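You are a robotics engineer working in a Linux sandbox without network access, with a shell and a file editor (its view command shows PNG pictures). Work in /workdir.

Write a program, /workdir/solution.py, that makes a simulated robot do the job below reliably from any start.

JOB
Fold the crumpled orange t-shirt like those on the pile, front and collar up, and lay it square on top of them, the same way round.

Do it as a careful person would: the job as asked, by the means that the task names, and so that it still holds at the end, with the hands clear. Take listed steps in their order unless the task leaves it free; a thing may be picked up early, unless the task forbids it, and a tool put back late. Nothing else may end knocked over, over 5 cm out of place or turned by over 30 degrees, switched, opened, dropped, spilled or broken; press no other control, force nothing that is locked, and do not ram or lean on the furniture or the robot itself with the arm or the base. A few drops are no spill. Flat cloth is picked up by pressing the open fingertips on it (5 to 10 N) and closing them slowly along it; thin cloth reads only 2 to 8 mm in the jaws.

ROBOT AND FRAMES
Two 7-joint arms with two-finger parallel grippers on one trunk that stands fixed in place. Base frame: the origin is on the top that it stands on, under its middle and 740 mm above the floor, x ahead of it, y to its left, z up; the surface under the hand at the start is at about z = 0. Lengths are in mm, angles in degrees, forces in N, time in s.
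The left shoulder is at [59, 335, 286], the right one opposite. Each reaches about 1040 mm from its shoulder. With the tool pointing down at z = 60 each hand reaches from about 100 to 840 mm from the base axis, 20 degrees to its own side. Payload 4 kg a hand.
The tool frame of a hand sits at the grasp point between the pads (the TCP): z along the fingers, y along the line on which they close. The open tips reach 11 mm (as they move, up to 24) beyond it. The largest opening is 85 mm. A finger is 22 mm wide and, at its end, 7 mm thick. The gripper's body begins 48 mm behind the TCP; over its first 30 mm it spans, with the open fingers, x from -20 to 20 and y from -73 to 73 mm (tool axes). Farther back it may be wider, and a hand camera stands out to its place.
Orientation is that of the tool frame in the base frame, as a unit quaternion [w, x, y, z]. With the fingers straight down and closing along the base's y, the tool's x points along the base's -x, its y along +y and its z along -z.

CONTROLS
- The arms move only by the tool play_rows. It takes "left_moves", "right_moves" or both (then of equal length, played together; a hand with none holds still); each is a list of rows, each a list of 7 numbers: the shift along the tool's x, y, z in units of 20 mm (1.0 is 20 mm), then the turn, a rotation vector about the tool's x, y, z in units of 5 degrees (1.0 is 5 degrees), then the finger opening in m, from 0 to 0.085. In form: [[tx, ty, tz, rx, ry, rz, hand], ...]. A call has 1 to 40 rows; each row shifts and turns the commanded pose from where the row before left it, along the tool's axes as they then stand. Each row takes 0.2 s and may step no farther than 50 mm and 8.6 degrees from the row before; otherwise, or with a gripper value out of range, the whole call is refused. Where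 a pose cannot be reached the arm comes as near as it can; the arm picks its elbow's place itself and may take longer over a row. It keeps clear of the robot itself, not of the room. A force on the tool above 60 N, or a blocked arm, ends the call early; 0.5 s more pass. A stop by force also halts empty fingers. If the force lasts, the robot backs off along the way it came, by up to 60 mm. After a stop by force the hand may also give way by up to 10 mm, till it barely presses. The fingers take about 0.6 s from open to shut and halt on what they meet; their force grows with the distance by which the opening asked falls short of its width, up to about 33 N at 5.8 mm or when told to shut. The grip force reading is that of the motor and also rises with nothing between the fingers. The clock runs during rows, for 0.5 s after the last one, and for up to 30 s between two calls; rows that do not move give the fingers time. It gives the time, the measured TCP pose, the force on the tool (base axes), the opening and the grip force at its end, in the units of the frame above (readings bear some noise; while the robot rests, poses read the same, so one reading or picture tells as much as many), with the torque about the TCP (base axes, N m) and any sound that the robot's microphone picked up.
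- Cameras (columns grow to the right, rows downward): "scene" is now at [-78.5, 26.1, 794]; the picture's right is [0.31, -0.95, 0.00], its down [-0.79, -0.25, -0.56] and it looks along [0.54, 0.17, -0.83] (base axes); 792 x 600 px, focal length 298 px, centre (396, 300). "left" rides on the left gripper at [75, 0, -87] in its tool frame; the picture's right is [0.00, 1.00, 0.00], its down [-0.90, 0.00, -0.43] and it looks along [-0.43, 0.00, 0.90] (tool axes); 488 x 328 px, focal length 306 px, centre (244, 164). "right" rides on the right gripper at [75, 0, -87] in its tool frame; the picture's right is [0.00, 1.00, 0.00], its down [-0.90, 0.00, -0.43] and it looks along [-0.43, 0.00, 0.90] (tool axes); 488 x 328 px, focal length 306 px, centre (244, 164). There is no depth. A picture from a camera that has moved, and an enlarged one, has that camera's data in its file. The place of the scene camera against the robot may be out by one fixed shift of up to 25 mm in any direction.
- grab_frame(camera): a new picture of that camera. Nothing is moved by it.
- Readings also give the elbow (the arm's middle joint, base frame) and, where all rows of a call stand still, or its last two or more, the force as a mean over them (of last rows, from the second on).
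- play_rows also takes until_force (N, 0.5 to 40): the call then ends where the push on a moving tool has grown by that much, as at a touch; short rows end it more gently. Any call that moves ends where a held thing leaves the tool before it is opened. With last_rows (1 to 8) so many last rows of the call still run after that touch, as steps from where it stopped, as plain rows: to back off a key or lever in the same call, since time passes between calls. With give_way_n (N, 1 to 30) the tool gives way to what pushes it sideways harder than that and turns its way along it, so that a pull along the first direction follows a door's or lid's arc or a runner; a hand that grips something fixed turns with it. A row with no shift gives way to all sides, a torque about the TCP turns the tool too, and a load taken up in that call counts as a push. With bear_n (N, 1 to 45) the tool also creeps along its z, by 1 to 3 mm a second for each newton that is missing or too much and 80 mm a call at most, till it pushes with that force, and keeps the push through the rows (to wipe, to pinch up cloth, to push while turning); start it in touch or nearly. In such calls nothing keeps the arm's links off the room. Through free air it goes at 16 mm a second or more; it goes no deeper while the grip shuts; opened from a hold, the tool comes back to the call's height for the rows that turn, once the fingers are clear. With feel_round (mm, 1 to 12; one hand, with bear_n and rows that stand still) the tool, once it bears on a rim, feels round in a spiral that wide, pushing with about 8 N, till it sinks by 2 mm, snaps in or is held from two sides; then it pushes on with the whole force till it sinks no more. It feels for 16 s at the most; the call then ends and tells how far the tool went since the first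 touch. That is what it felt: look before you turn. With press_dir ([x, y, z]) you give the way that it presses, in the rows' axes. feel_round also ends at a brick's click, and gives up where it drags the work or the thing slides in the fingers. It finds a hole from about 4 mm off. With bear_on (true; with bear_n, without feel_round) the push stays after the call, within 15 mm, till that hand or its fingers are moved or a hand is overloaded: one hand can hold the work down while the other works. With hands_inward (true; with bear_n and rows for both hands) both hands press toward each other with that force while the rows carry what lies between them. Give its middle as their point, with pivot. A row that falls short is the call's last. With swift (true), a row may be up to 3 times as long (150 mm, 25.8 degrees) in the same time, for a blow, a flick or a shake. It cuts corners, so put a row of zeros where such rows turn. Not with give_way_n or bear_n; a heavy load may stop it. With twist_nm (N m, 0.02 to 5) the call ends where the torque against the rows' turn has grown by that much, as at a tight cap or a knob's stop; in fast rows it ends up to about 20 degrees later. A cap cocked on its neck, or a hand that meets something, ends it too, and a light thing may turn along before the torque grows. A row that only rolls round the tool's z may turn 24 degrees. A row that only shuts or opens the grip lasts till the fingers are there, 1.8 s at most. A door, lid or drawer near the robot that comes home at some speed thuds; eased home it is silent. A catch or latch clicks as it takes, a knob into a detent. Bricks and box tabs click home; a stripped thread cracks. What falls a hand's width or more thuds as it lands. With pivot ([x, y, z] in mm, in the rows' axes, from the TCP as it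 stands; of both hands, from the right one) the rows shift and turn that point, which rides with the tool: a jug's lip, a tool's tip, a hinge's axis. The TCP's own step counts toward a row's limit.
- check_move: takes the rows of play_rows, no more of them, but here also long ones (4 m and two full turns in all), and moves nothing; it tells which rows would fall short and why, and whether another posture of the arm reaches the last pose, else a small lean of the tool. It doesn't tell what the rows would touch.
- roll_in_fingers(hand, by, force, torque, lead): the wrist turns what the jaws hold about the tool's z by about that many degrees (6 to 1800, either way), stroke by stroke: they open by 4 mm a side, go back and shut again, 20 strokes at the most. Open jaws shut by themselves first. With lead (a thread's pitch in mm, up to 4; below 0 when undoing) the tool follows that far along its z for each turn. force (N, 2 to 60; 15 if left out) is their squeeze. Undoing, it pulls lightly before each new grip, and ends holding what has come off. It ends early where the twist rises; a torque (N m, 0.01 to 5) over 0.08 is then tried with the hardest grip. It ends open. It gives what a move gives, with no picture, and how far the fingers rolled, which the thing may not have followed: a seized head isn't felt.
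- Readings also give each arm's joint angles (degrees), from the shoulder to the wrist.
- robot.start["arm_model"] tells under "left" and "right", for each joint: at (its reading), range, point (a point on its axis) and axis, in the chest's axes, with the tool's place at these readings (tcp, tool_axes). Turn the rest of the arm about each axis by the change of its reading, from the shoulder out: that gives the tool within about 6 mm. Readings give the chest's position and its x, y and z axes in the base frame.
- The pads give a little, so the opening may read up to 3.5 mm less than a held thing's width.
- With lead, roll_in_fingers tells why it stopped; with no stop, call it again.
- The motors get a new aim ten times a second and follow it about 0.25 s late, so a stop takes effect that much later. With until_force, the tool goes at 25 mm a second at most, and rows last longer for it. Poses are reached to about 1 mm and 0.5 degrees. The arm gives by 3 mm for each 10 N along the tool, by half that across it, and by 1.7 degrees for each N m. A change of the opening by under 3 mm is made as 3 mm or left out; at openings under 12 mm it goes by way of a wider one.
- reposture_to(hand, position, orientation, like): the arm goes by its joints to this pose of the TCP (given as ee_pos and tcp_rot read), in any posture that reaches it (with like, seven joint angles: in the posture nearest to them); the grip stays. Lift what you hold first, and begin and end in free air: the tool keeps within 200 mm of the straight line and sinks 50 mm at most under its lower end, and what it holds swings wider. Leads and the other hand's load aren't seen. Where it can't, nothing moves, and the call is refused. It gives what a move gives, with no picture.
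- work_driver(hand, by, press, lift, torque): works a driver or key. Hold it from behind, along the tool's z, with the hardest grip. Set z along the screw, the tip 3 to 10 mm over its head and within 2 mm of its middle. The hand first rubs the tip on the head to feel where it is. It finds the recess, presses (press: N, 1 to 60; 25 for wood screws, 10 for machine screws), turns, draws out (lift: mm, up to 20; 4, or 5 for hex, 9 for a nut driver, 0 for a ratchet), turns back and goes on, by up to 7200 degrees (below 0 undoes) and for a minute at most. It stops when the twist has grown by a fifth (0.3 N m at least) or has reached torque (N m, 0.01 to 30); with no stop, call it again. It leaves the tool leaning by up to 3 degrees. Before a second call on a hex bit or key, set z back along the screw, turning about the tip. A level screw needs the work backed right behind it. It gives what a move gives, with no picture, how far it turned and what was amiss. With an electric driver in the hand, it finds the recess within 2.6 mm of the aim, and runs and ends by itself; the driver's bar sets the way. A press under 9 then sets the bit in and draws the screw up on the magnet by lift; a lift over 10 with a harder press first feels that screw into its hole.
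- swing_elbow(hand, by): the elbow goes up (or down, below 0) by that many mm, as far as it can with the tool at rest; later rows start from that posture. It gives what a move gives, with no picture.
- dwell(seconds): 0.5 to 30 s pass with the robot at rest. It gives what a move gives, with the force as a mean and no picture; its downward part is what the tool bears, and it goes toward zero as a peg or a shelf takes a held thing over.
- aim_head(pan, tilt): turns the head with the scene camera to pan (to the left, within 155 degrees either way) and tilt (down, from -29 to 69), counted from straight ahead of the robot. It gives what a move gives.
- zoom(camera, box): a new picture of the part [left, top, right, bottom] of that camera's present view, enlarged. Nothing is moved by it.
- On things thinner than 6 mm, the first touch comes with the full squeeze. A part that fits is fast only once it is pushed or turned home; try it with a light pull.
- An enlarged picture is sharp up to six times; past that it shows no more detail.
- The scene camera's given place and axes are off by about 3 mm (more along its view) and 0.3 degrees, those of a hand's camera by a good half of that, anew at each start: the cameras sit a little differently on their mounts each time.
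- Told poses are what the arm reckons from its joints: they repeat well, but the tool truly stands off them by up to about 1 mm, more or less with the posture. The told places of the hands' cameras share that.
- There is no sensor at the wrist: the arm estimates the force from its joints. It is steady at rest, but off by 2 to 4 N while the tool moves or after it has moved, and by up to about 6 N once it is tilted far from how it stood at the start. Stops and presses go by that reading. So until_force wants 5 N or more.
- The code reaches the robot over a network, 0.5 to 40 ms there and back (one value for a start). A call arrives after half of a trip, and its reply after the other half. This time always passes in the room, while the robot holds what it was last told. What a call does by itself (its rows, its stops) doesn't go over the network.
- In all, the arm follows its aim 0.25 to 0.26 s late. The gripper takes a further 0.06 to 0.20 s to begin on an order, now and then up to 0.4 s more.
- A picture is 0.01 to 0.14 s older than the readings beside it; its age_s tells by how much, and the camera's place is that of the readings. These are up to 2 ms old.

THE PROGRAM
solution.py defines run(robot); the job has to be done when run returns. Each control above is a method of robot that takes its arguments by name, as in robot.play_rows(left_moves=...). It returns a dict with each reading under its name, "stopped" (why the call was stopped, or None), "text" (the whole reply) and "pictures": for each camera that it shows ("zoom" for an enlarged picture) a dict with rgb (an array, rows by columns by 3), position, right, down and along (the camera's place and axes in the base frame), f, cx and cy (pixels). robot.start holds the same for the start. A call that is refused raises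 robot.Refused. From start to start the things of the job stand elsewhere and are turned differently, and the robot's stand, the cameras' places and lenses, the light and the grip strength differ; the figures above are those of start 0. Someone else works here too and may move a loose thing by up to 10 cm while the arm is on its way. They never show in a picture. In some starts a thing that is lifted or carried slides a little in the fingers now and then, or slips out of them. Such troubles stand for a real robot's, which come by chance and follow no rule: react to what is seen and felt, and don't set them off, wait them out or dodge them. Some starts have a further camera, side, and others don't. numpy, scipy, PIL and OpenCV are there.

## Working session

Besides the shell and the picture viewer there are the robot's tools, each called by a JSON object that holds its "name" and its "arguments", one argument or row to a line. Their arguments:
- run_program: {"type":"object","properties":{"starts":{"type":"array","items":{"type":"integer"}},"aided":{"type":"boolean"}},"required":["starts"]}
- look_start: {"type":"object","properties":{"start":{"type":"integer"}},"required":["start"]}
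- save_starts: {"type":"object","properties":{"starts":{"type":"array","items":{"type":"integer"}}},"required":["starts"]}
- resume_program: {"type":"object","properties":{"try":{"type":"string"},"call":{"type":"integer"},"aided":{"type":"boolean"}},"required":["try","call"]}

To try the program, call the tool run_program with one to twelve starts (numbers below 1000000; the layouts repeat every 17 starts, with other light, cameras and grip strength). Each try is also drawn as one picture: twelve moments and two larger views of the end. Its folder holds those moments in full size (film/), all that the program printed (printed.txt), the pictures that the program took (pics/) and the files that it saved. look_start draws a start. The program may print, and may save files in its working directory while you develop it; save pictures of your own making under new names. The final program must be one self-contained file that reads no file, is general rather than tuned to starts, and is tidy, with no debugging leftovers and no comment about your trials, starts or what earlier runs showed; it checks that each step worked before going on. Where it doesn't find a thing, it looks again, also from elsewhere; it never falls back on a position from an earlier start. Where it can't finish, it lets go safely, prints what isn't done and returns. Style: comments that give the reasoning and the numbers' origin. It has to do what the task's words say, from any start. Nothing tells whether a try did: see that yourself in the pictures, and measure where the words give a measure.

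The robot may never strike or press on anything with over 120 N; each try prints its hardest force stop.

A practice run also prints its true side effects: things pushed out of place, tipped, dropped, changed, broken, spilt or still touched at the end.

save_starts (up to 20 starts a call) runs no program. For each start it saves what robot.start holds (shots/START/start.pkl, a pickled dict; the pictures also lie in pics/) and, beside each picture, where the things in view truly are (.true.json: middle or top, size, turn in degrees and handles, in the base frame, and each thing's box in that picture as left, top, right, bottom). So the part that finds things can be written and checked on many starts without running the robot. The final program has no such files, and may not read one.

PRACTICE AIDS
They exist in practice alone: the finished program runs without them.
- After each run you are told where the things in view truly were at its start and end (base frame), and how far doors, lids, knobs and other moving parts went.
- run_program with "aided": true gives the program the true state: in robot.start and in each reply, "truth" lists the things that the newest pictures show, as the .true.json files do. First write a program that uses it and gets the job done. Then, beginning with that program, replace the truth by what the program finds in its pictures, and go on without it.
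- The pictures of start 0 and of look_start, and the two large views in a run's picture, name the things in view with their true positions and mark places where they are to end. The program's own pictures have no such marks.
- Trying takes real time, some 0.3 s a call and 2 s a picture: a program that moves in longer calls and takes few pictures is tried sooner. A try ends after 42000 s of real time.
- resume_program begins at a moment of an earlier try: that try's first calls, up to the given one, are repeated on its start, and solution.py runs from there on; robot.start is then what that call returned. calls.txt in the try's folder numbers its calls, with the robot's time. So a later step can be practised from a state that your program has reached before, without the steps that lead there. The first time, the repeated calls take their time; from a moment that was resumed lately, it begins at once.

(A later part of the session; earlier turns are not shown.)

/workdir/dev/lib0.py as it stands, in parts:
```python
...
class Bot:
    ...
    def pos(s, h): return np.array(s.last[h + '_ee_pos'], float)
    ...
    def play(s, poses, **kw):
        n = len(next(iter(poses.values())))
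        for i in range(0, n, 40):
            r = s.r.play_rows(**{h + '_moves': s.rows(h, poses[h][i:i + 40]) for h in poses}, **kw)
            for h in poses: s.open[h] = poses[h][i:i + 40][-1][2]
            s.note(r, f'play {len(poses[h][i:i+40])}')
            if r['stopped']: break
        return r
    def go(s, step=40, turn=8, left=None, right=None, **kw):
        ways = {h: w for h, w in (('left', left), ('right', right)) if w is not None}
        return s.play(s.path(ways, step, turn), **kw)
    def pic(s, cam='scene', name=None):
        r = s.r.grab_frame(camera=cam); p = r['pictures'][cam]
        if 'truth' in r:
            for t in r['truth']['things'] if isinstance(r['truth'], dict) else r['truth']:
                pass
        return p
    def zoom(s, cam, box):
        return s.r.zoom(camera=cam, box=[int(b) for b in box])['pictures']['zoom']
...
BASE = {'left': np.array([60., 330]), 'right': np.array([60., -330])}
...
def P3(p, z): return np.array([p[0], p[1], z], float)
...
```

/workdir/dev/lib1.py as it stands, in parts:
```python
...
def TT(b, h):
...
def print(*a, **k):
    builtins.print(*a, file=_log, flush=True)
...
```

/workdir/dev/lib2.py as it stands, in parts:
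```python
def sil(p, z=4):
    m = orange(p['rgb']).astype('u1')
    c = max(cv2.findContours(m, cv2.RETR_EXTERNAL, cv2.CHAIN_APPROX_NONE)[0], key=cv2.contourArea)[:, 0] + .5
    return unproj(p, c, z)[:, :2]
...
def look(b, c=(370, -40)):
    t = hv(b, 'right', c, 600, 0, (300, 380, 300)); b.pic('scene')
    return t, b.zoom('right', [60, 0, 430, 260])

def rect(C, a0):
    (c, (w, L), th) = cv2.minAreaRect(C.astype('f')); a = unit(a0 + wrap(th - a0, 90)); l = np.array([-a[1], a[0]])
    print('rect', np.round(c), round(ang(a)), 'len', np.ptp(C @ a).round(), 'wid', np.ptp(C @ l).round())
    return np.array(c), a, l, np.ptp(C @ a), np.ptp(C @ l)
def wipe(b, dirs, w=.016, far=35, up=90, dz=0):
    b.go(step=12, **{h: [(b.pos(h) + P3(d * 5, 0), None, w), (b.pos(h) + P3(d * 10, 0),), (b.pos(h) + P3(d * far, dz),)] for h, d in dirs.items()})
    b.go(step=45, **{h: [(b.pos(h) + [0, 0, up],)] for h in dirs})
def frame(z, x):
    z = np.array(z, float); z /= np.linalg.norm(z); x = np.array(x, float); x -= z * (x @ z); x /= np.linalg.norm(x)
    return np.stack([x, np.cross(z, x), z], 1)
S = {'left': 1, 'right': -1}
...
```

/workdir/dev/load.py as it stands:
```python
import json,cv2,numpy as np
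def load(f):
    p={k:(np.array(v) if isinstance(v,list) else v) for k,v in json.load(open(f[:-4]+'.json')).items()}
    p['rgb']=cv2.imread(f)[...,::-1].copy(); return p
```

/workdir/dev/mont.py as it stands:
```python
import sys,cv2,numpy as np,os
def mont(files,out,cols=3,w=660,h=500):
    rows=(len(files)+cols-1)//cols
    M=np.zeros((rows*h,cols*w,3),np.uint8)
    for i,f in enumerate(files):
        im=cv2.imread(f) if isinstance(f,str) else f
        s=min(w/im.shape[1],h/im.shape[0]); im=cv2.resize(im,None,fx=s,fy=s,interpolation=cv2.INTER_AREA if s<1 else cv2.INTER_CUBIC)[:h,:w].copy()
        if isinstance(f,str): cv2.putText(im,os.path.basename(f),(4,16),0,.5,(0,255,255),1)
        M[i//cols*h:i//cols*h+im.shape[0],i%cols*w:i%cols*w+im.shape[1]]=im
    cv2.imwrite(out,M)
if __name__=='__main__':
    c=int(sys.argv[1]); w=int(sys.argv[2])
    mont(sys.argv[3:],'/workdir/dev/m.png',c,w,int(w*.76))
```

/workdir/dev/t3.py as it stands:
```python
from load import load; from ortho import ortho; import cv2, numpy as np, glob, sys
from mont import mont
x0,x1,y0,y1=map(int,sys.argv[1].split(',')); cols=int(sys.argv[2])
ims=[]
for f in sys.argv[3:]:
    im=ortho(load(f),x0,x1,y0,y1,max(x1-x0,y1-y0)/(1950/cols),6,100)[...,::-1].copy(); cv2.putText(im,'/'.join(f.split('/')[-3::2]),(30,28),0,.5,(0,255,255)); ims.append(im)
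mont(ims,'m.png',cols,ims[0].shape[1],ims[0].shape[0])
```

```bash
cd /workdir; D=$(ls -d runs/* | tail -1); echo $D; cat $D/log.txt | cut -c1-420; ls $D/pics | grep png | tr '\n' ' '; python3 dev/mont.py 4 490 $(ls $D/pics/*.png | grep -v scene | tail -16)
```

```text
runs/014_start11
rect [349. -21.] -12 len 435.0 wid 179.0
[9s t=147.7] play 17  [159, 86, 31] F[0, 2, 1] o40.0 g0 | [130, -46, 31] F[0, -1, 0] o40.0 g0
[24s t=149.4] play 6  [179, 82, 28] F[-1, 0, 6] o3.9 g5 | [149, -49, 28] F[-3, -1, 8] o4.8 g10
[61s t=153.9] play 20  [534, 14, 49] F[1, 0, 2] o3.6 g6 | [506, -127, 48] F[-1, -2, 0] o3.9 g8
[76s t=155.6] play 5  [568, 8, 48] F[0, 0, 0] o15.7 g0 | [540, -134, 48] F[-1, -2, 0] o16.0 g0
[84s t=156.8] play 3  [567, 7, 139] F[1, 0, 0] o15.7 g0 | [540, -134, 138] F[-2, -1, 0] o16.0 g0
[86s t=160.0] play 13  [297, 379, 299] F[2, 0, 1] o85.1 g0 | [298, -49, 490] F[0, -1, -1] o85.1 g0
   own [[551, -99, 5], [545, -32, 4], [502, -1, 10], [442, -58, 17]] neck [548.0, -65.0, 2.0] open 0.26 top 37.0
{'name': 'small t-shirt', 'centre': [444.0, -38.0, 13.0], 'corners': [[562.0, 23.0, 6.0], [365.0, 68.0, 9.0], [330.0, -103.0, 14.0], [535.0, -147.0, 27.0]], 'top_z': 37.0, 'own_corners': [[551.0, -99.0, 5.0], [545.0, -32.0, 4.0], [502.0, -1.0, 10.0], [442.0, -58.0, 17.0]], 'lies_open': 0.26, 'neck': [548.0, -65.0, 2.0]}
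rect [453. -42.] -12 len 213.0 wid 180.0
[95s t=164.6] play 18  [547, 4, 32] F[0, 1, 2] o45.1 g0 | [520, -126, 32] F[-1, -2, 1] o45.6 g0
[127s t=166.8] play 6  [527, 8, 32] F[4, 0, 5] o5.3 g34 | [499, -120, 32] F[-1, -1, 9] o4.5 g34
[167s t=170.3] play 14  [460, 26, 261] F[0, 0, 1] o4.8 g34 | [431, -108, 261] F[0, -2, 0] o4.5 g34
[179s t=171.4] play 3  [460, 26, 261] F[1, 0, 0] o4.8 g34 | [431, -108, 261] F[0, -2, 0] o4.5 g35
   own [[456, -97, 237], [478, 7, 235], [454, 18, 181], [499, -33, 18]] neck [488.0, 75.0, 146.0] open 0.14 top 267.0
[270s t=178.6] play 16  [290, 63, 62] F[1, -1, 0] o4.8 g34 | [267, -71, 68] F[1, 0, 0] o4.5 g34
   own [[301, -63, 59], [318, 41, 52], [358, 47, 18], [495, -30, 15]] neck [397.0, 101.0, 14.0] open 0.31 top 72.0
[286s t=180.5] play 5  [272, 66, 62] F[-1, -2, 2] o16.0 g0 | [241, -65, 68] F[0, 0, -1] o16.5 g0
[288s t=181.6] play 3  [271, 66, 152] F[-1, -1, 0] o16.0 g0 | [241, -66, 158] F[-2, -2, -2] o16.5 g0
[290s t=185.2] play 13  [300, 380, 300] F[1, -1, 0] o85.1 g0 | [198, -30, 490] F[-1, -2, 0] o85.1 g0
   own [[253, -34, 18], [271, 30, 23], [359, 46, 15], [495, -30, 15]] neck [399.0, 100.0, 8.0] open 0.35 top 55.0
{'name': 'small t-shirt', 'centre': [392.0, -3.0, 17.0], 'corners': [[514.0, -44.0, 19.0], [453.0, 117.0, 11.0], [277.0, 83.0, 13.0], [230.0, -86.0, 8.0]], 'top_z': 55.0, 'own_corners': [[253.0, -34.0, 18.0], [271.0, 30.0, 23.0], [359.0, 46.0, 15.0], [495.0, -30.0, 15.0]], 'lies_open': 0.35, 'neck': [399.0, 100.0, 8.0]}
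rect [374.  -8.] 8 len 303.0 wid 215.0
[297s t=189.4] play 16  [240, 38, 34] F[0, 0, 1] o45.1 g0 | [257, -94, 34] F[0, -2, 0] o45.1 g0
[315s t=191.3] play 6  [263, 40, 28] F[1, -1, 0] o0.0 g28 | [281, -87, 29] F[0, -1, 5] o2.5 g33
[339s t=194.0] play 11  [381, 63, 306] F[-1, 0, 1] o0.0 g27 | [401, -72, 304] F[-1, -1, -2] o2.5 g33
[368s t=197.9] play 23  [389, -379, 302] F[1, 2, -1] o0.0 g27 | [388, -521, 303] F[-1, -1, -1] o2.5 g32
left hand would fall short: row 18 (row 18: the arm would meet the other arm; short by 4.0 mm and 1.0 degrees; no clear posture reaches the last pose from here)
[413s t=202.2] play 18  [68, -486, 302] F[2, 2, -3] o0.0 g28 | [64, -622, 302] F[0, -2, 0] o2.5 g33
[425s t=203.3] play 3  [68, -486, 301] F[1, 2, -1] o0.0 g27 | [64, -621, 302] F[0, -2, 0] o2.5 g33
   own [[35, -583, 251], [109, -665, 53], [282, -462, 1], [182, -667, 9]] neck [299.0, -577.0, 3.0] open 0.37 top 286.0
t: 203.3
left_ee_pos: [68.4, -486.5, 300.8]
left_tcp_rot: [0.569, 0.658, -0.384, -0.311]
left_contact_force: [1.4, 1.7, -1.4]
left_mean force: [1.47, 1.93, -1.63]
left_ft_torque: [-0.04, -0.11, 0.03]
left_opening: 0.0
left_finger_force: 27.2
left_joint angles: [63.2, 94.8, -146.3, 26.6, -110.5, -74.6, 160.8]
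left_elbow: [264.0, -36.9, 254.1]
right_ee_pos: [64.5, -621.4, 301.5]
right_tcp_rot: [-0.163, -0.686, 0.689, 0.166]
right_contact_force: [0.2, -2.2, 0.1]
right_mean force: [0.11, -2.26, 0.1]
right_ft_torque: [0.4, 0.0, -0.16]
right_opening: 2.5
right_finger_force: 32.7
right_joint angles: [5.8, 16.8, 87.6, 110.1, 10.2, 73.5, -11.2]
right_elbow: [187.8, -329.0, 687.2]
left joints allow a turn about the tool's z of: [10.0, -60.0]
right joints allow a turn about the tool's z of: [0.0, -200.0]
chest position: [0.1, -0.0, 285.8]
chest axes: [[1.0, 0.0, 0.0], [0.0, 1.0, 0.0], [0.0, 0.0, 1.0]]
head pan, tilt: [-38.1, 68.0]
[464s t=207.1] play 16  [198, -486, 115] F[0, 1, 0] o0.0 g27 | [214, -623, 102] F[0, -2, -1] o2.5 g33
   own [[169, -583, 91], [117, -661, 25], [282, -462, 1], [181, -667, 7]] neck [300.0, -576.0, 4.0] open 0.38 top 109.0
[473s t=208.2] play 5  [207, -484, 115] F[-1, 2, -2] o16.0 g0 | [232, -623, 106] F[-2, -3, 0] o16.5 g0
[477s t=210.4] play 2  [206, -483, 205] F[1, 2, -1] o16.0 g0 | [232, -623, 195] F[0, -2, -1] o16.5 g0
[480s t=214.7] play 12  [402, -2, 352] F[-1, 0, 0] o85.1 g0 | [149, -515, 450] F[-1, -1, 0] o85.1 g0
   own [[177, -578, 91], [117, -661, 25], [282, -462, 1], [181, -667, 7]] neck [300.0, -576.0, 4.0] open 0.39 top 108.0
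{'name': 'small t-shirt', 'centre': [169.0, -580.0, 43.0], 'corners': [[325.0, -499.0, 13.0], [291.0, -413.0, 11.0], [33.0, -631.0, 58.0], [197.0, -717.0, 5.0]], 'top_z': 108.0, 'own_corners': [[177.0, -578.0, 91.0], [117.0, -661.0, 25.0], [282.0, -462.0, 1.0], [181.0, -667.0, 7.0]], 'lies_open': 0.39, 'neck': [300.0, -576.0, 4.0]}
087_zoom.png 088_zoom.png 093_left.png 094_right.png 098_right.png 099_scene.png 100_zoom.png 106_left.png 107_right.png 108_scene.png 110_left.png 111_right.png 116_right.png 117_scene.png 118_zoom.png 127_left.png 128_right.png 129_scene.png 131_left.png 132_right.png 137_right.png 138_zoom.png 139_scene.png 
```

View /workdir/dev/m.png

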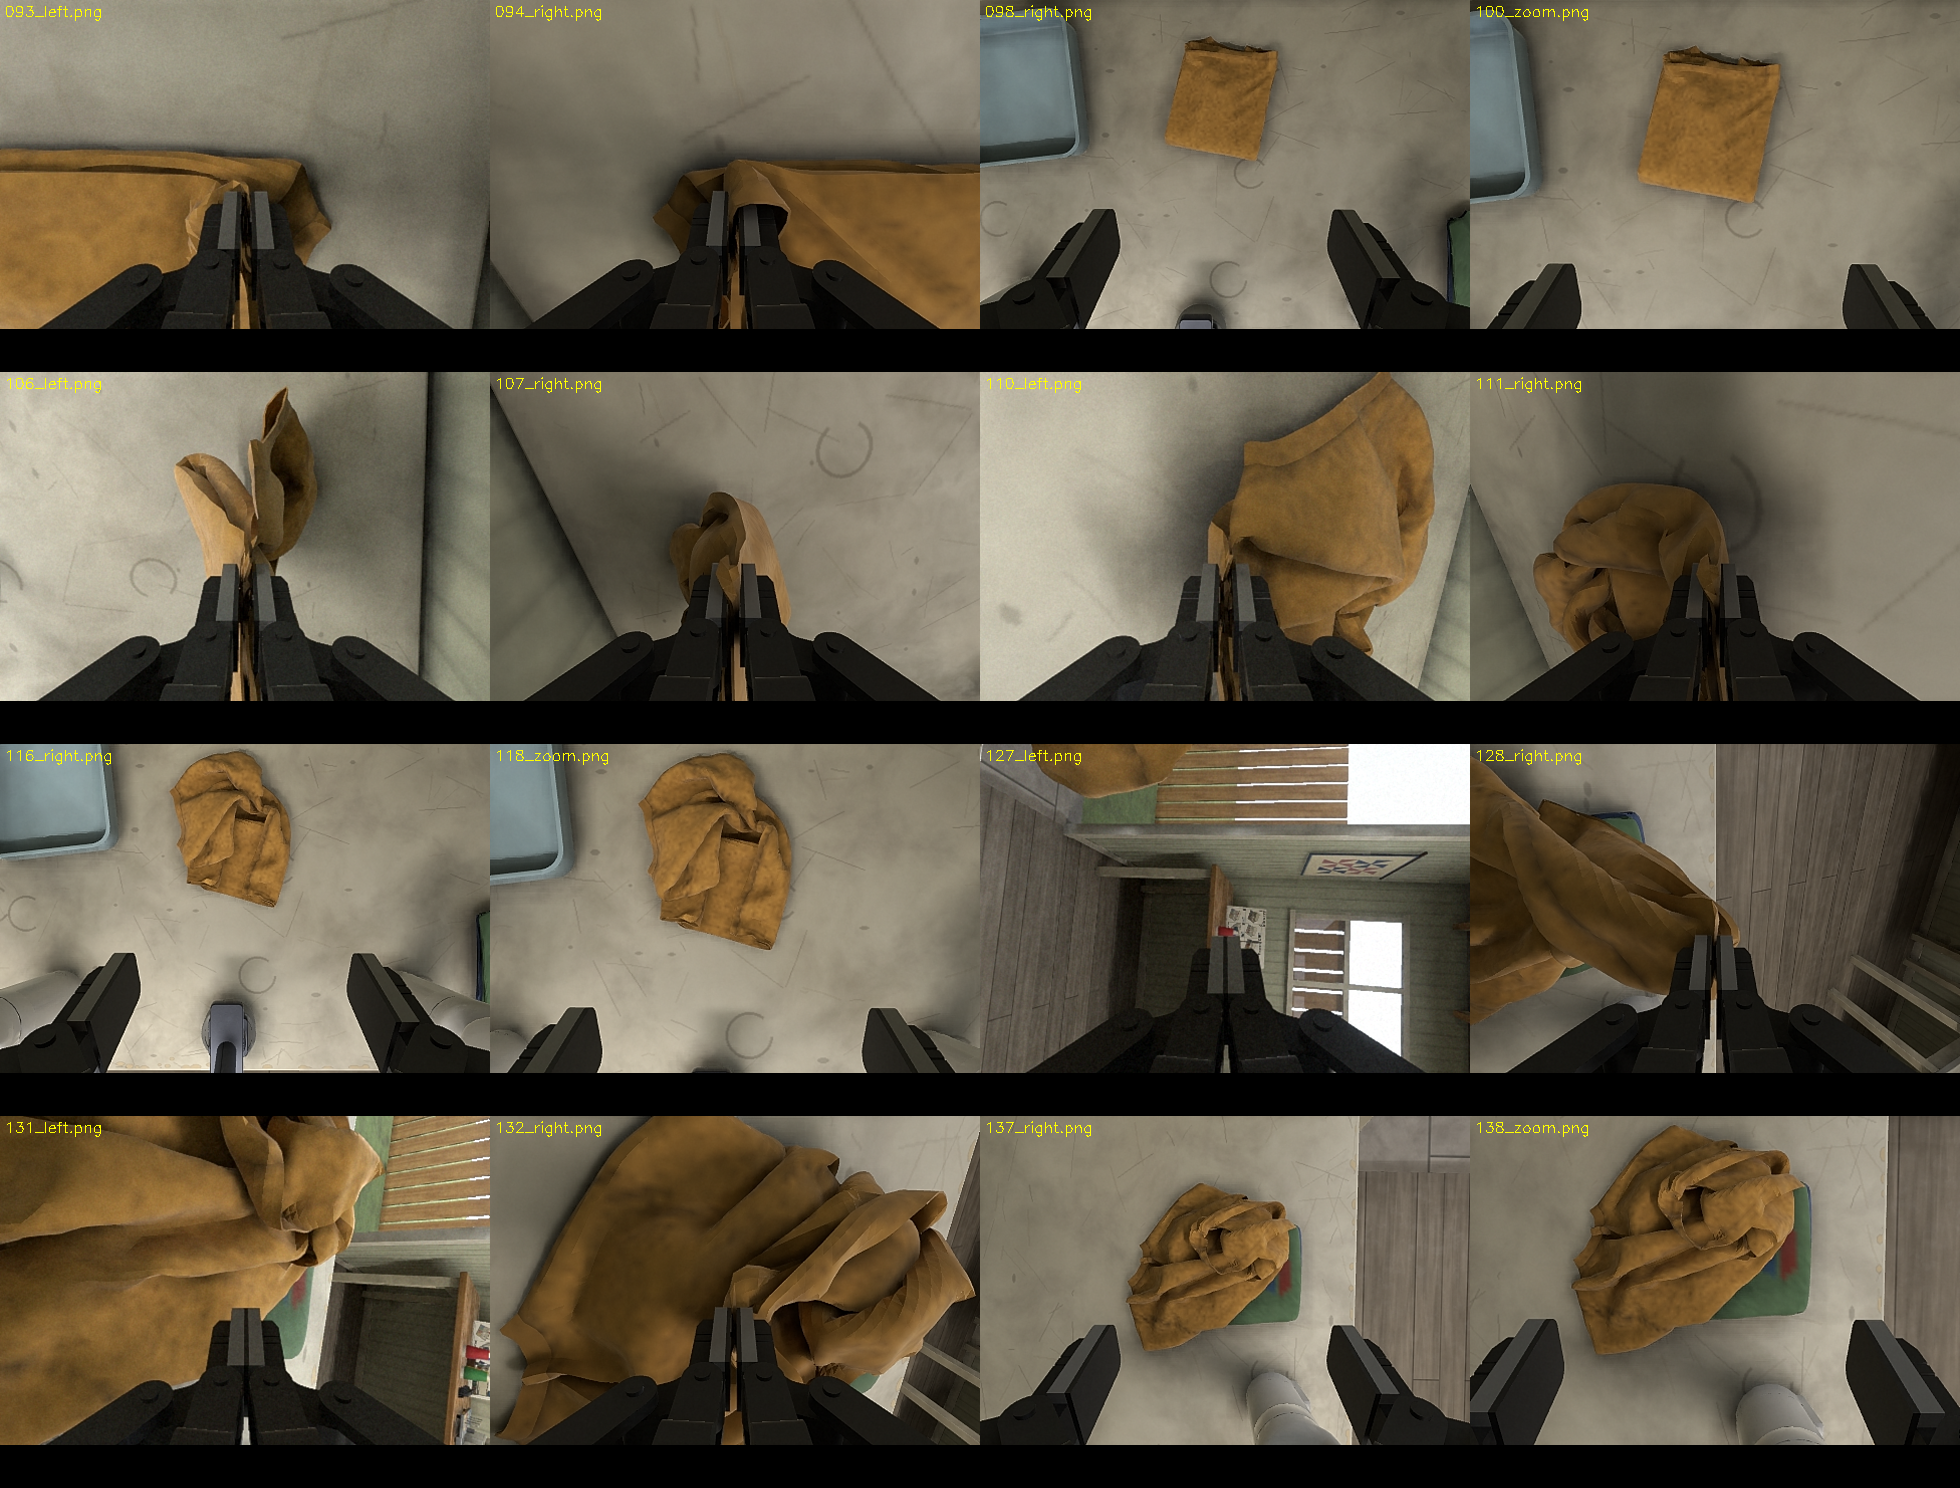

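```bash
cd /workdir; sed -n '64,82p' runs/014_start11/calls.txt | tr '\n' ';'; cat >> dev/lib2.py <<'E'
def short(s, r, what):
    s.last = r
    print(f"[{time.time()-s.t0:.0f}s t={r['t']}] {what} {(r['stopped'] or '')[:70]}", ' | '.join(
        f"{[round(x) for x in r[h+'_ee_pos']]} F{[round(x) for x in r[h+'_contact_force']]} o{r[h+'_opening']} g{round(r[h+'_finger_force'])} q{[round(x) for x in r.get(h+'_joint angles',[])]}" for h in ('left', 'right')).replace(', ', ','), flush=True)
Bot.note = short
def ext(w): return float(np.interp(w, [20, 40, 60, 85], [24, 22.8, 19, 11]))
def scoop(b, spec, w=45, tau=14, press=1.5, floor=4, hi=100):
    """spec: {hand: (inner fingertip's place, inward unit vector, camera direction)}"""
    t = np.radians(tau); poses = {}
    for h, (p, d, cam) in spec.items():
        R = frame(P3(d * np.sin(t), -np.cos(t)), P3(cam, 0)); y = P3(d * np.cos(t), np.sin(t)); poses[h] = []
        for o in np.linspace(w, 0, 7):
            tip = P3(p, max(floor, (o + 7) * np.sin(t) - press))
            poses[h].append((tip - y * o / 2 - R[:, 2] * ext(o), R, o / 1000))
    b.go(step=48, **{h: [(P3(b.pos(h), max(hi, b.pos(h)[2])), None, w / 1000), (P3(q[0][0], hi), q[0][1]), (q[0][0] + [0, 0, 22],), (q[0][0] + [0, 0, 6],), (q[0][0],)] for h, q in poses.items()})
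    for h in spec: b.pic(h)
    b.play({h: q[1:] for h, q in poses.items()})
    if min(b.last[h + '_finger_force'] for h in spec) < 25: b.go(**{h: [(None, None, 0)] for h in spec})
    for h in spec: b.pic(h)
E
cat > dev/e10.py <<'E'
def run(robot):
    b = Bot(robot)
    C = sil(b.zoom('right', [60, 0, 430, 260]), 10); c, a, l, L, w = rect(C, -12); hm = c - a * L / 2
    def W(x, y): return hm + l * x + a * y
    def V(h, lean=0, splay=0, cam=1): return frame(P3(a * np.tan(np.radians(lean)) - S[h] * l * np.tan(np.radians(splay)), -1), P3(l * S[h] * cam, 0))
    scoop(b, {h: (W(S[h] * 66, L - 42), -a, l * S[h]) for h in BASE})
    def two(y, z, lean, s=68): return {h: (P3(W(S[h] * s, y), z), V(h, lean)) for h in BASE}
    def seq(*ws, **k): b.go(**k, **{h: [w[h] for w in ws] for h in BASE})
    seq(two(L - 55, 100, -14), step=25); b.pic('left'); b.pic('right')
    seq(two(110, 200, 0), two(150, 265, 0), two(190, 265, 0), step=30); b.go(**{h: [(None,)] * 3 for h in BASE}); TT(b, 'left'); b.pic('right'); b.pic('scene')
    seq(two(190, 215, 0), two(170, 195, 5), two(110, 150, 10), two(45, 85, 15), two(10, 48, 15), step=20); TT(b, 'left'); b.pic('right')
    wipe(b, {h: -a for h in BASE})
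    t, p = look(b, (430, -40)); print(t)
    C = sil(p, 10); c, a, l, L, w = rect(C, -12); hm = c - a * L / 2
E
cat dev/lib0.py dev/kin.py dev/lib1.py dev/lib2.py dev/e10.py > solution.py
```

```text
64 142.0 s grab_frame;65 142.0 s zoom;66 142.1 s zoom;67 147.7 s play_rows;68 149.4 s play_rows;69 153.9 s play_rows;70 153.9 s grab_frame;71 153.9 s grab_frame;72 155.6 s play_rows;73 156.8 s play_rows;74 160.0 s play_rows;75 160.0 s grab_frame;76 160.0 s grab_frame;77 160.1 s zoom;78 164.6 s play_rows;79 166.8 s play_rows;80 170.3 s play_rows;81 171.4 s play_rows;82 171.4 s grab_frame;
```

{"name": "resume_program", "arguments": {
  "try": "014_start11",
  "call": 77,
  "aided": true
}}

```text
start 11: the program crashed; ended at 165 s after 5 calls; force stops 0; side effects: none; picture: runs/015_start11/film.png
truly, at the start (base frame, mm): small t-shirt middle [142.0, -131.0, 24.0], its own corners (two of the hem, then the upper outer ends) [[150.0, -65.0, 1.0], [63.0, -131.0, 1.0], [192.0, -173.0, 1.0], [89.0, -117.0, 11.0]], the middle of its top edge [182.0, -124.0, 2.0], 22% lying open; folded small t-shirt middle [129.0, -555.0, 31.0], turned -89.0 degrees; folded small t-shirt middle [128.0, -563.0, 10.0], turned -91.0 degrees
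truly, at the end (base frame, mm): small t-shirt middle [444.0, -38.0, 13.0], its own corners (two of the hem, then the upper outer ends) [[551.0, -99.0, 5.0], [545.0, -32.0, 4.0], [502.0, -1.0, 10.0], [442.0, -58.0, 17.0]], the middle of its top edge [548.0, -65.0, 2.0], 26% lying open; shallow wash basket middle [459.0, 347.0, 28.0], turned -83.0 degrees
Traceback (most recent call last):
  File "solution.py", line 273, in run
    scoop(b, {h: (W(S[h] * 66, L - 42), -a, l * S[h]) for h in BASE})
    ~~~~~^^^^^^^^^^^^^^^^^^^^^^^^^^^^^^^^^^^^^^^^^^^^^^^^^^^^^^^^^^^^
  File "solution.py", line 265, in scoop
    b.play({h: q[1:] for h, q in poses.items()})
    ~~~~~~^^^^^^^^^^^^^^^^^^^^^^^^^^^^^^^^^^^^^^
  File "solution.py", line 56, in play
    r = s.r.play_rows(**{h + '_moves': s.rows(h, poses[h][i:i + 40]) for h in poses}, **kw)
Refused: row 1 steps farther than a row can; nothing moved
```

```bash
cd /workdir; cat > dev/last.sh <<'E'
cd /workdir; D=$(ls -d runs/* | tail -1); echo $D; cat $D/log.txt | cut -c1-300;  python3 dev/mont.py 4 490 $(ls $D/pics/*.png | grep -v scene | tail -${1:-12})
E
bash dev/last.sh
```

```text
runs/015_start11
rect [453. -42.] -12 len 213.0 wid 180.0
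[4s t=165.1] play 19 stopped in row 17 (left hand): the arm was blocked (forearm on somethi [536,13,105] F[3,1,0] o45.1 g0 q[30,56,-3,55,-2,82,-108] | [524,-126,106] F[-1,-2,-1] o45.1 g0 q[32,48,22,76,-22,73,-106]
```

View /workdir/dev/m.png

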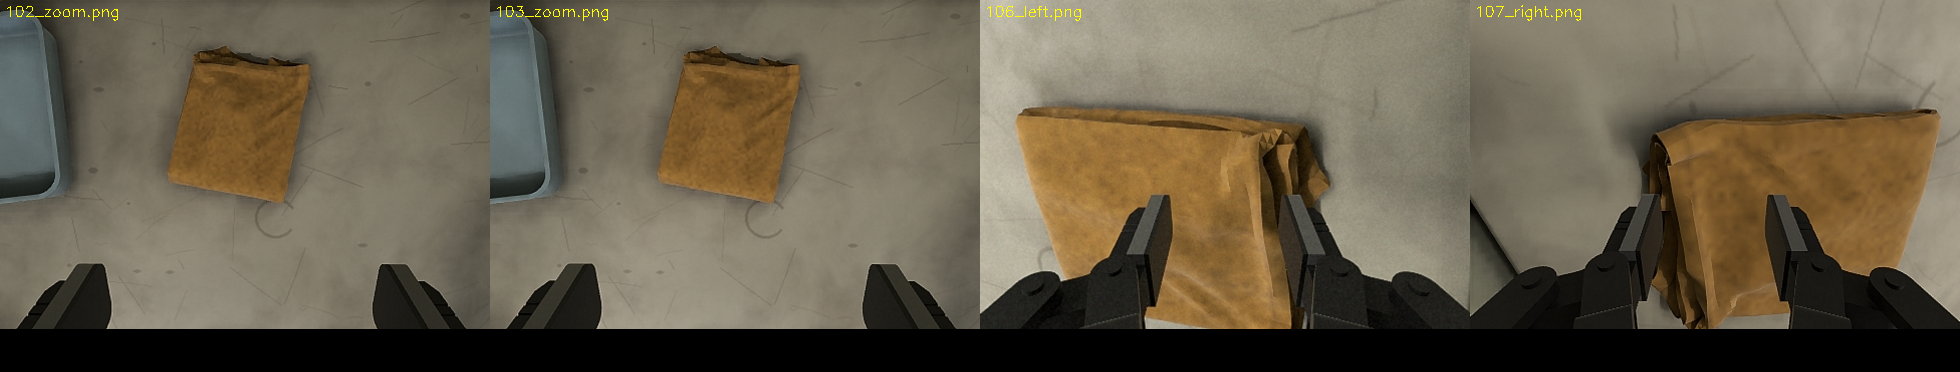

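```bash
cd /workdir; sed -i 's/for h in BASE})\n    def two/XX/; s/-a, l \* S\[h\]) for h in BASE})/-a, l * S[h]) for h in BASE}, tau=9)/; s/two(L - 55, 100, -14)/two(L - 55, 100, -9)/' dev/e10.py; cat dev/lib0.py dev/kin.py dev/lib1.py dev/lib2.py dev/e10.py > solution.py; grep -n "tau=9" solution.py
```

```text
273:    scoop(b, {h: (W(S[h] * 66, L - 42), -a, l * S[h]) for h in BASE}, tau=9)
```

{"name": "resume_program", "arguments": {
  "try": "014_start11",
  "call": 77,
  "aided": true
}}

```text
start 11: the program ran to its end; ended at 182 s after 25 calls; force stops 0; side effects: none; picture: runs/016_start11/film.png
truly, at the start (base frame, mm): small t-shirt middle [142.0, -131.0, 24.0], its own corners (two of the hem, then the upper outer ends) [[150.0, -65.0, 1.0], [63.0, -131.0, 1.0], [192.0, -173.0, 1.0], [89.0, -117.0, 11.0]], the middle of its top edge [182.0, -124.0, 2.0], 22% lying open; folded small t-shirt middle [129.0, -555.0, 31.0], turned -89.0 degrees; folded small t-shirt middle [128.0, -563.0, 10.0], turned -91.0 degrees
truly, at the end (base frame, mm): small t-shirt middle [437.0, -45.0, 17.0], its own corners (two of the hem, then the upper outer ends) [[309.0, -48.0, 15.0], [352.0, 8.0, 13.0], [419.0, 19.0, 12.0], [461.0, -67.0, 18.0]], the middle of its top edge [348.0, -24.0, 9.0], 27% lying open; shallow wash basket middle [459.0, 347.0, 28.0], turned -83.0 degrees
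```

```bash
bash /workdir/dev/last.sh
```

```text
runs/016_start11
rect [453. -42.] -12 len 214.0 wid 180.0
[19s t=164.8] play 19  [558,3,26] F[0,2,5] o45.6 g1 q[32,61,0,58,-3,69,-108] | [528,-127,26] F[-2,-3,4] o45.6 g1 q[31,52,20,84,-24,57,-105]
[64s t=166.6] play 6  [536,8,31] F[4,-1,5] o7.3 g10 q[32,58,0,66,-3,64,-109] | [510,-121,31] F[2,-4,8] o6.4 g19 q[33,49,20,89,-25,54,-106]
[84s t=167.3] play 1  [536,8,31] F[4,-1,5] o7.3 g10 q[32,58,0,66,-3,64,-109] | [510,-121,31] F[2,-4,8] o6.4 g19 q[33,49,20,89,-25,54,-106]
[116s t=168.6] play 3  [516,13,96] F[0,0,0] o5.9 g6 q[32,51,-2,67,-2,70,-110] | [485,-120,95] F[0,-1,-2] o5.3 g34 q[36,42,22,90,-22,60,-108]
[162s t=170.9] play 9  [550,7,265] F[0,-1,-1] o5.9 g6 q[34,41,1,54,0,85,-110] | [520,-126,264] F[0,0,-1] o5.3 g34 q[40,30,28,77,-14,77,-115]
[183s t=172.0] play 3  [550,7,264] F[0,-1,0] o5.9 g6 q[34,41,1,55,0,85,-110] | [520,-125,264] F[0,-1,0] o5.3 g34 q[40,30,28,77,-14,77,-115]
   own [[536, -101, 252], [543, -30, 245], [544, -5, 188], [529, -81, 145]] neck [538.0, -62.0, 251.0] open 0.07 top 267.0
[271s t=176.1] play 17  [374,43,48] F[1,0,1] o5.9 g6 q[57,34,12,123,10,11,-135] | [344,-89,48] F[0,0,0] o4.8 g34 q[73,34,30,129,-12,13,-139]
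   own [[363, -66, 39], [372, 5, 29], [419, 19, 9], [461, -67, 19]] neck [366.0, -27.0, 36.0] open 0.22 top 51.0
[296s t=177.7] play 5  [339,51,48] F[2,0,1] o16.0 g0 q[63,32,15,129,8,8,-137] | [310,-81,48] F[1,0,0] o16.0 g0 q[81,34,32,131,-14,13,-143]
[313s t=178.6] play 2  [339,51,138] F[1,-1,-1] o16.0 g0 q[64,19,14,124,10,26,-136] | [310,-81,138] F[1,-2,-2] o16.0 g0 q[93,21,46,126,-3,31,-149]
[317s t=182.0] play 13  [300,379,301] F[0,-2,0] o85.1 g0 q[19,-10,26,116,4,73,-6] | [299,-39,489] F[0,-1,0] o85.1 g0 q[104,-1,34,79,24,92,-67]
   own [[309, -48, 15], [352, 8, 13], [419, 19, 12], [461, -67, 18]] neck [348.0, -24.0, 9.0] open 0.27 top 45.0
{'name': 'small t-shirt', 'centre': [437.0, -45.0, 17.0], 'corners': [[532.0, 23.0, 11.0], [361.0, 70.0, 13.0], [288.0, -97.0, 2.0], [505.0, -149.0, 12.0]], 'top_z': 45.0, 'own_corners': [[309.0, -48.0, 15.0], [352.0, 8.0, 13.0], [419.0, 19.0, 12.0], [461.0, -67.0, 18.0]], 'lies_open': 0.27, 'neck':
rect [418. -43.] -14 len 221.0 wid 188.0
```

View /workdir/dev/m.png

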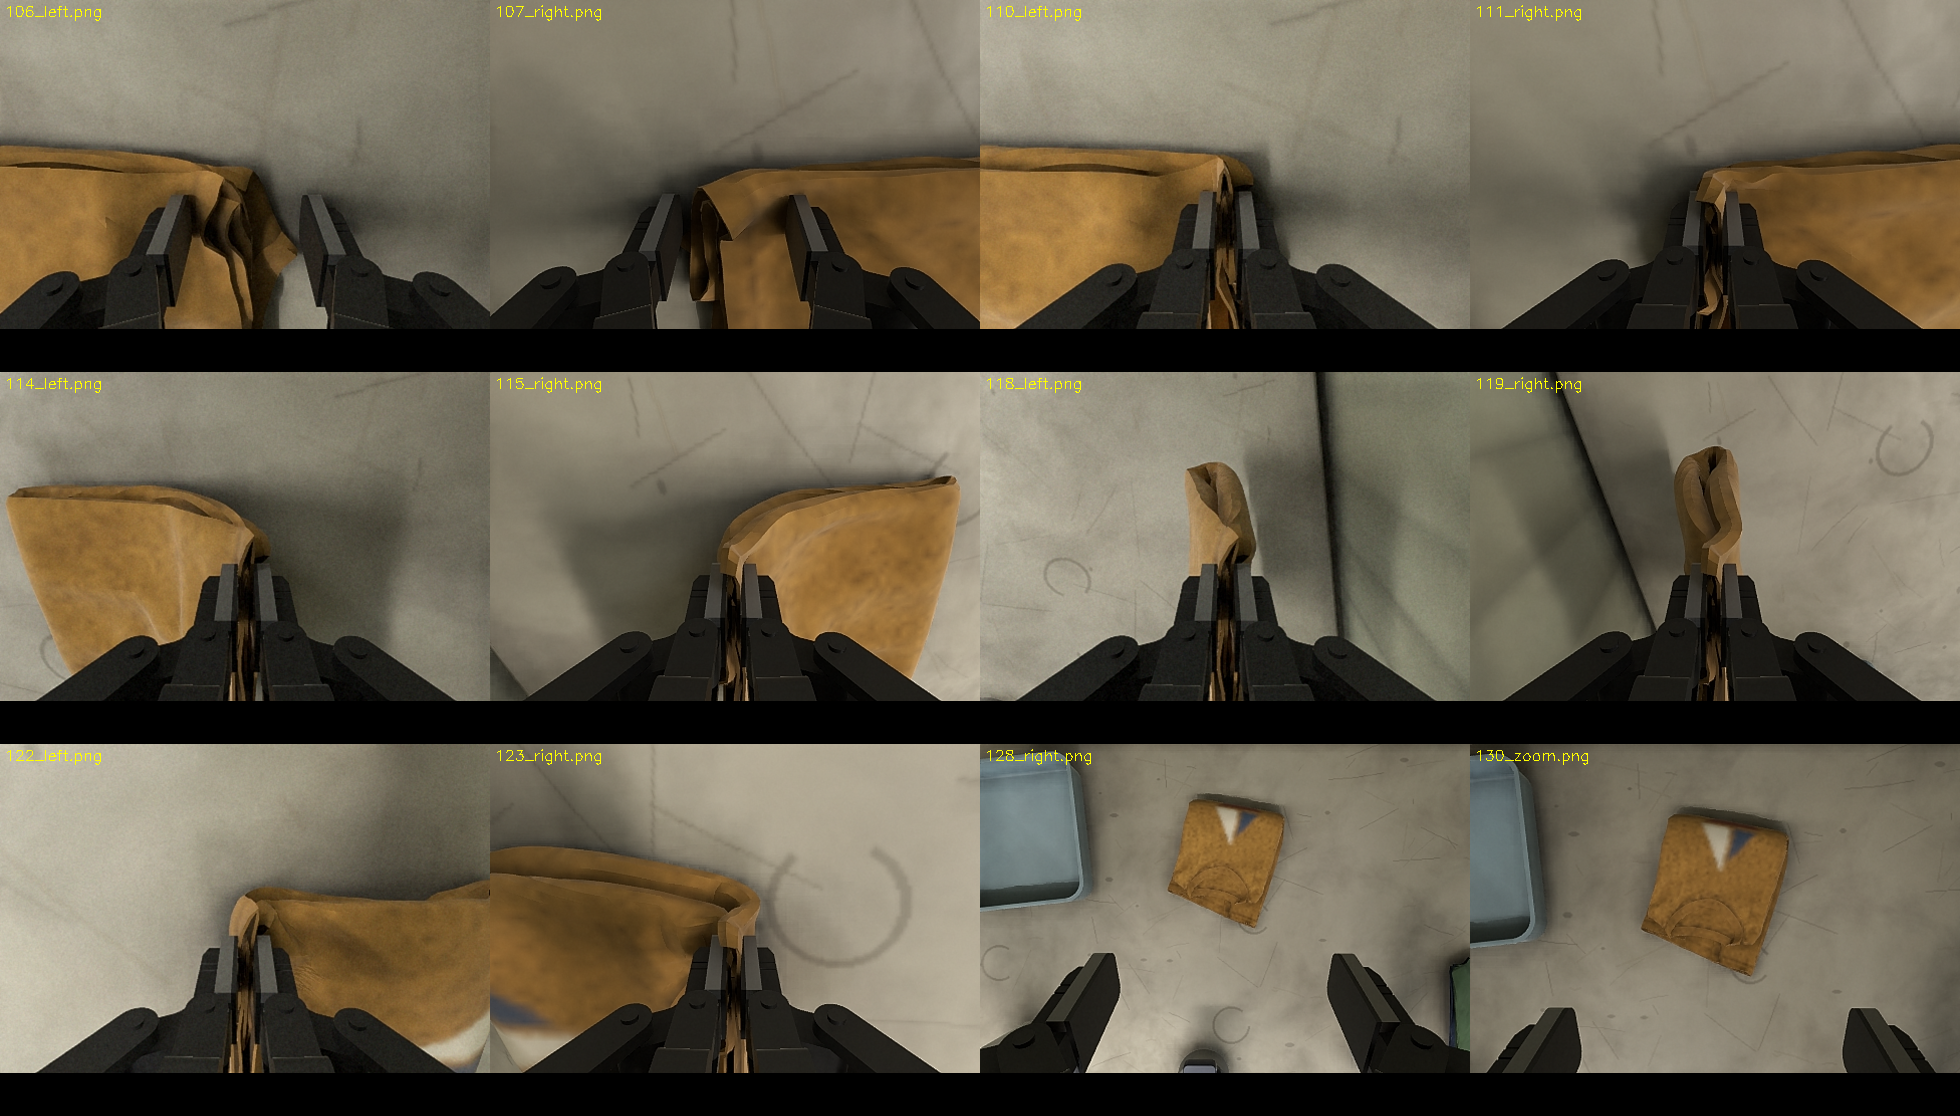

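```bash
cd /workdir/dev; python3 t3.py 270,590,-200,120 3 ../runs/016_start11/pics/103_zoom.png ../runs/016_start11/pics/130_zoom.png; cp m.png m1.png; python3 t3.py -30,290,-715,-395 3 ../runs/012_start11/pics/000_scene.png; python3 -c "
import cv2,numpy as np
a=cv2.imread('m1.png'); b=cv2.imread('m.png'); a[:,1300:]=b[:a.shape[0],:a.shape[1]-1300]; cv2.imwrite('m.png',a)"
```

```text
Traceback (most recent call last):
  File "/workdir/dev/t3.py", line 6, in <module>
    im=ortho(load(f),x0,x1,y0,y1,max(x1-x0,y1-y0)/(1950/cols),6,100)[...,::-1].copy(); cv2.putText(im,'/'.join(f.split('/')[-3::2]),(30,28),0,.5,(0,255,255)); ims.append(im)
             ~~~~^^^
  File "/workdir/dev/load.py", line 3, in load
    p={k:(np.array(v) if isinstance(v,list) else v) for k,v in json.load(open(f[:-4]+'.json')).items()}
                                                                         ~~~~^^^^^^^^^^^^^^^^
FileNotFoundError: [Errno 2] No such file or directory: '../runs/012_start11/pics/000_scene.json'
```

View /workdir/dev/m.png

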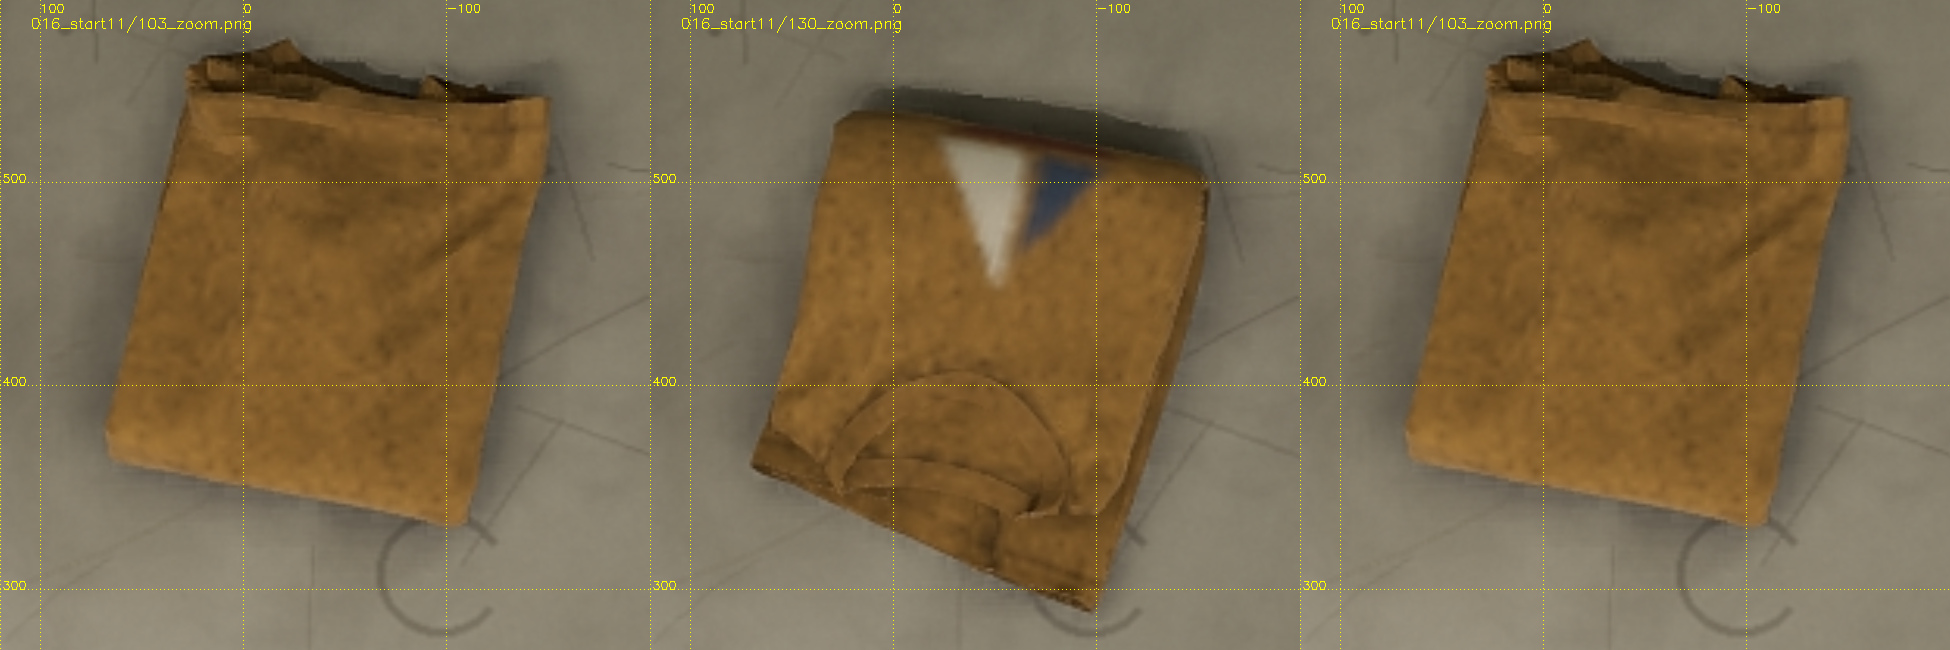

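```bash
cd /workdir; cat > dev/e11.py <<'E'
def run(robot):
    b = Bot(robot)
    C = sil(b.zoom('right', [60, 0, 430, 260]), 8); c, a, l, L, w = rect(C, -12); hm = c - a * L / 2
    def W(x, y): return hm + l * x + a * y
    def V(h, lean=0, splay=0, cam=1): return frame(P3(a * np.tan(np.radians(lean)) - S[h] * l * np.tan(np.radians(splay)), -1), P3(l * S[h] * cam, 0))
    def two(y, z, lean, s=68): return {h: (P3(W(S[h] * s + x0, y), z), V(h, lean)) for h in BASE}
    def seq(*ws, **k): b.go(**k, **{h: [w[h] for w in ws] for h in BASE})
    Y = (C - hm) @ a; X = (C - hm) @ l; top = X[(Y > L - 70) & (Y < L - 35)]; x0 = (top.max() + top.min()) / 2; s = np.ptp(top) / 2 - 16
    ys = {h: Y[np.abs(X - x0 - S[h] * s) < 4].max() for h in BASE}; print(x0, s, ys)
    scoop(b, {h: (W(S[h] * s + x0, ys[h] - 27), -a, l * S[h]) for h in BASE}, w=38, tau=6, floor=2.5)
    y0 = L - 45; sh = 40; y1 = sh + 38
    seq(two(y0 + sh, 40, 5, s + 2), step=20); x0 = 0
    seq(*[two(y1 + (y0 + sh - y1) * (1 + np.cos(t)) / 2, 40 + 10 * t / np.pi + 150 * np.sin(t), 0, s + 3) for t in np.linspace(0, np.pi, 11)[1:]], step=35); b.pic('left'); b.pic('right')
    wipe(b, {h: -a for h in BASE})
    t, p = look(b, (330, -30)); print(t)
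    C = sil(p, 10); c, a, l, L, w = rect(C, -12); hm = c - a * L / 2
    scoop(b, {h: (W(S[h] * 68, 40), a, l * S[h]) for h in BASE}, tau=9)
    seq(two(60, 100, 9), step=25)
    seq(two(150, 200, 0), two(260, 265, 0), two(380, 265, 20), step=30); b.go(**{h: [(None,)] * 3 for h in BASE}); TT(b, 'left'); b.pic('right'); b.pic('scene')
    seq(two(380, 215, 20), two(355, 200, 20), two(290, 165, 20), two(225, 100, 20), two(190, 48, 20), step=20); TT(b, 'left'); b.pic('right')
    wipe(b, {h: -a for h in BASE})
    t, p = look(b, (430, -40)); print(t)
    C = sil(p, 10); c, a, l, L, w = rect(C, -12); hm = c - a * L / 2
E
cat dev/lib0.py dev/kin.py dev/lib1.py dev/lib2.py dev/e11.py > solution.py
```

```text
(no output)
```

{"name": "resume_program", "arguments": {
  "try": "012_start11",
  "call": 65,
  "aided": true
}}

```text
start 11: the program ran to its end; ended at 185 s after 39 calls; force stops 0; side effects: none; picture: runs/017_start11/film.png
truly, at the start (base frame, mm): small t-shirt middle [142.0, -131.0, 24.0], its own corners (two of the hem, then the upper outer ends) [[150.0, -65.0, 1.0], [63.0, -131.0, 1.0], [192.0, -173.0, 1.0], [89.0, -117.0, 11.0]], the middle of its top edge [182.0, -124.0, 2.0], 22% lying open; folded small t-shirt middle [129.0, -555.0, 31.0], turned -89.0 degrees; folded small t-shirt middle [128.0, -563.0, 10.0], turned -91.0 degrees
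truly, at the end (base frame, mm): small t-shirt middle [407.0, -36.0, 13.0], its own corners (two of the hem, then the upper outer ends) [[288.0, -37.0, 11.0], [315.0, 15.0, 15.0], [396.0, 33.0, 9.0], [431.0, -109.0, 10.0]], the middle of its top edge [302.0, -22.0, 8.0], 26% lying open; shallow wash basket middle [459.0, 347.0, 28.0], turned -83.0 degrees
```

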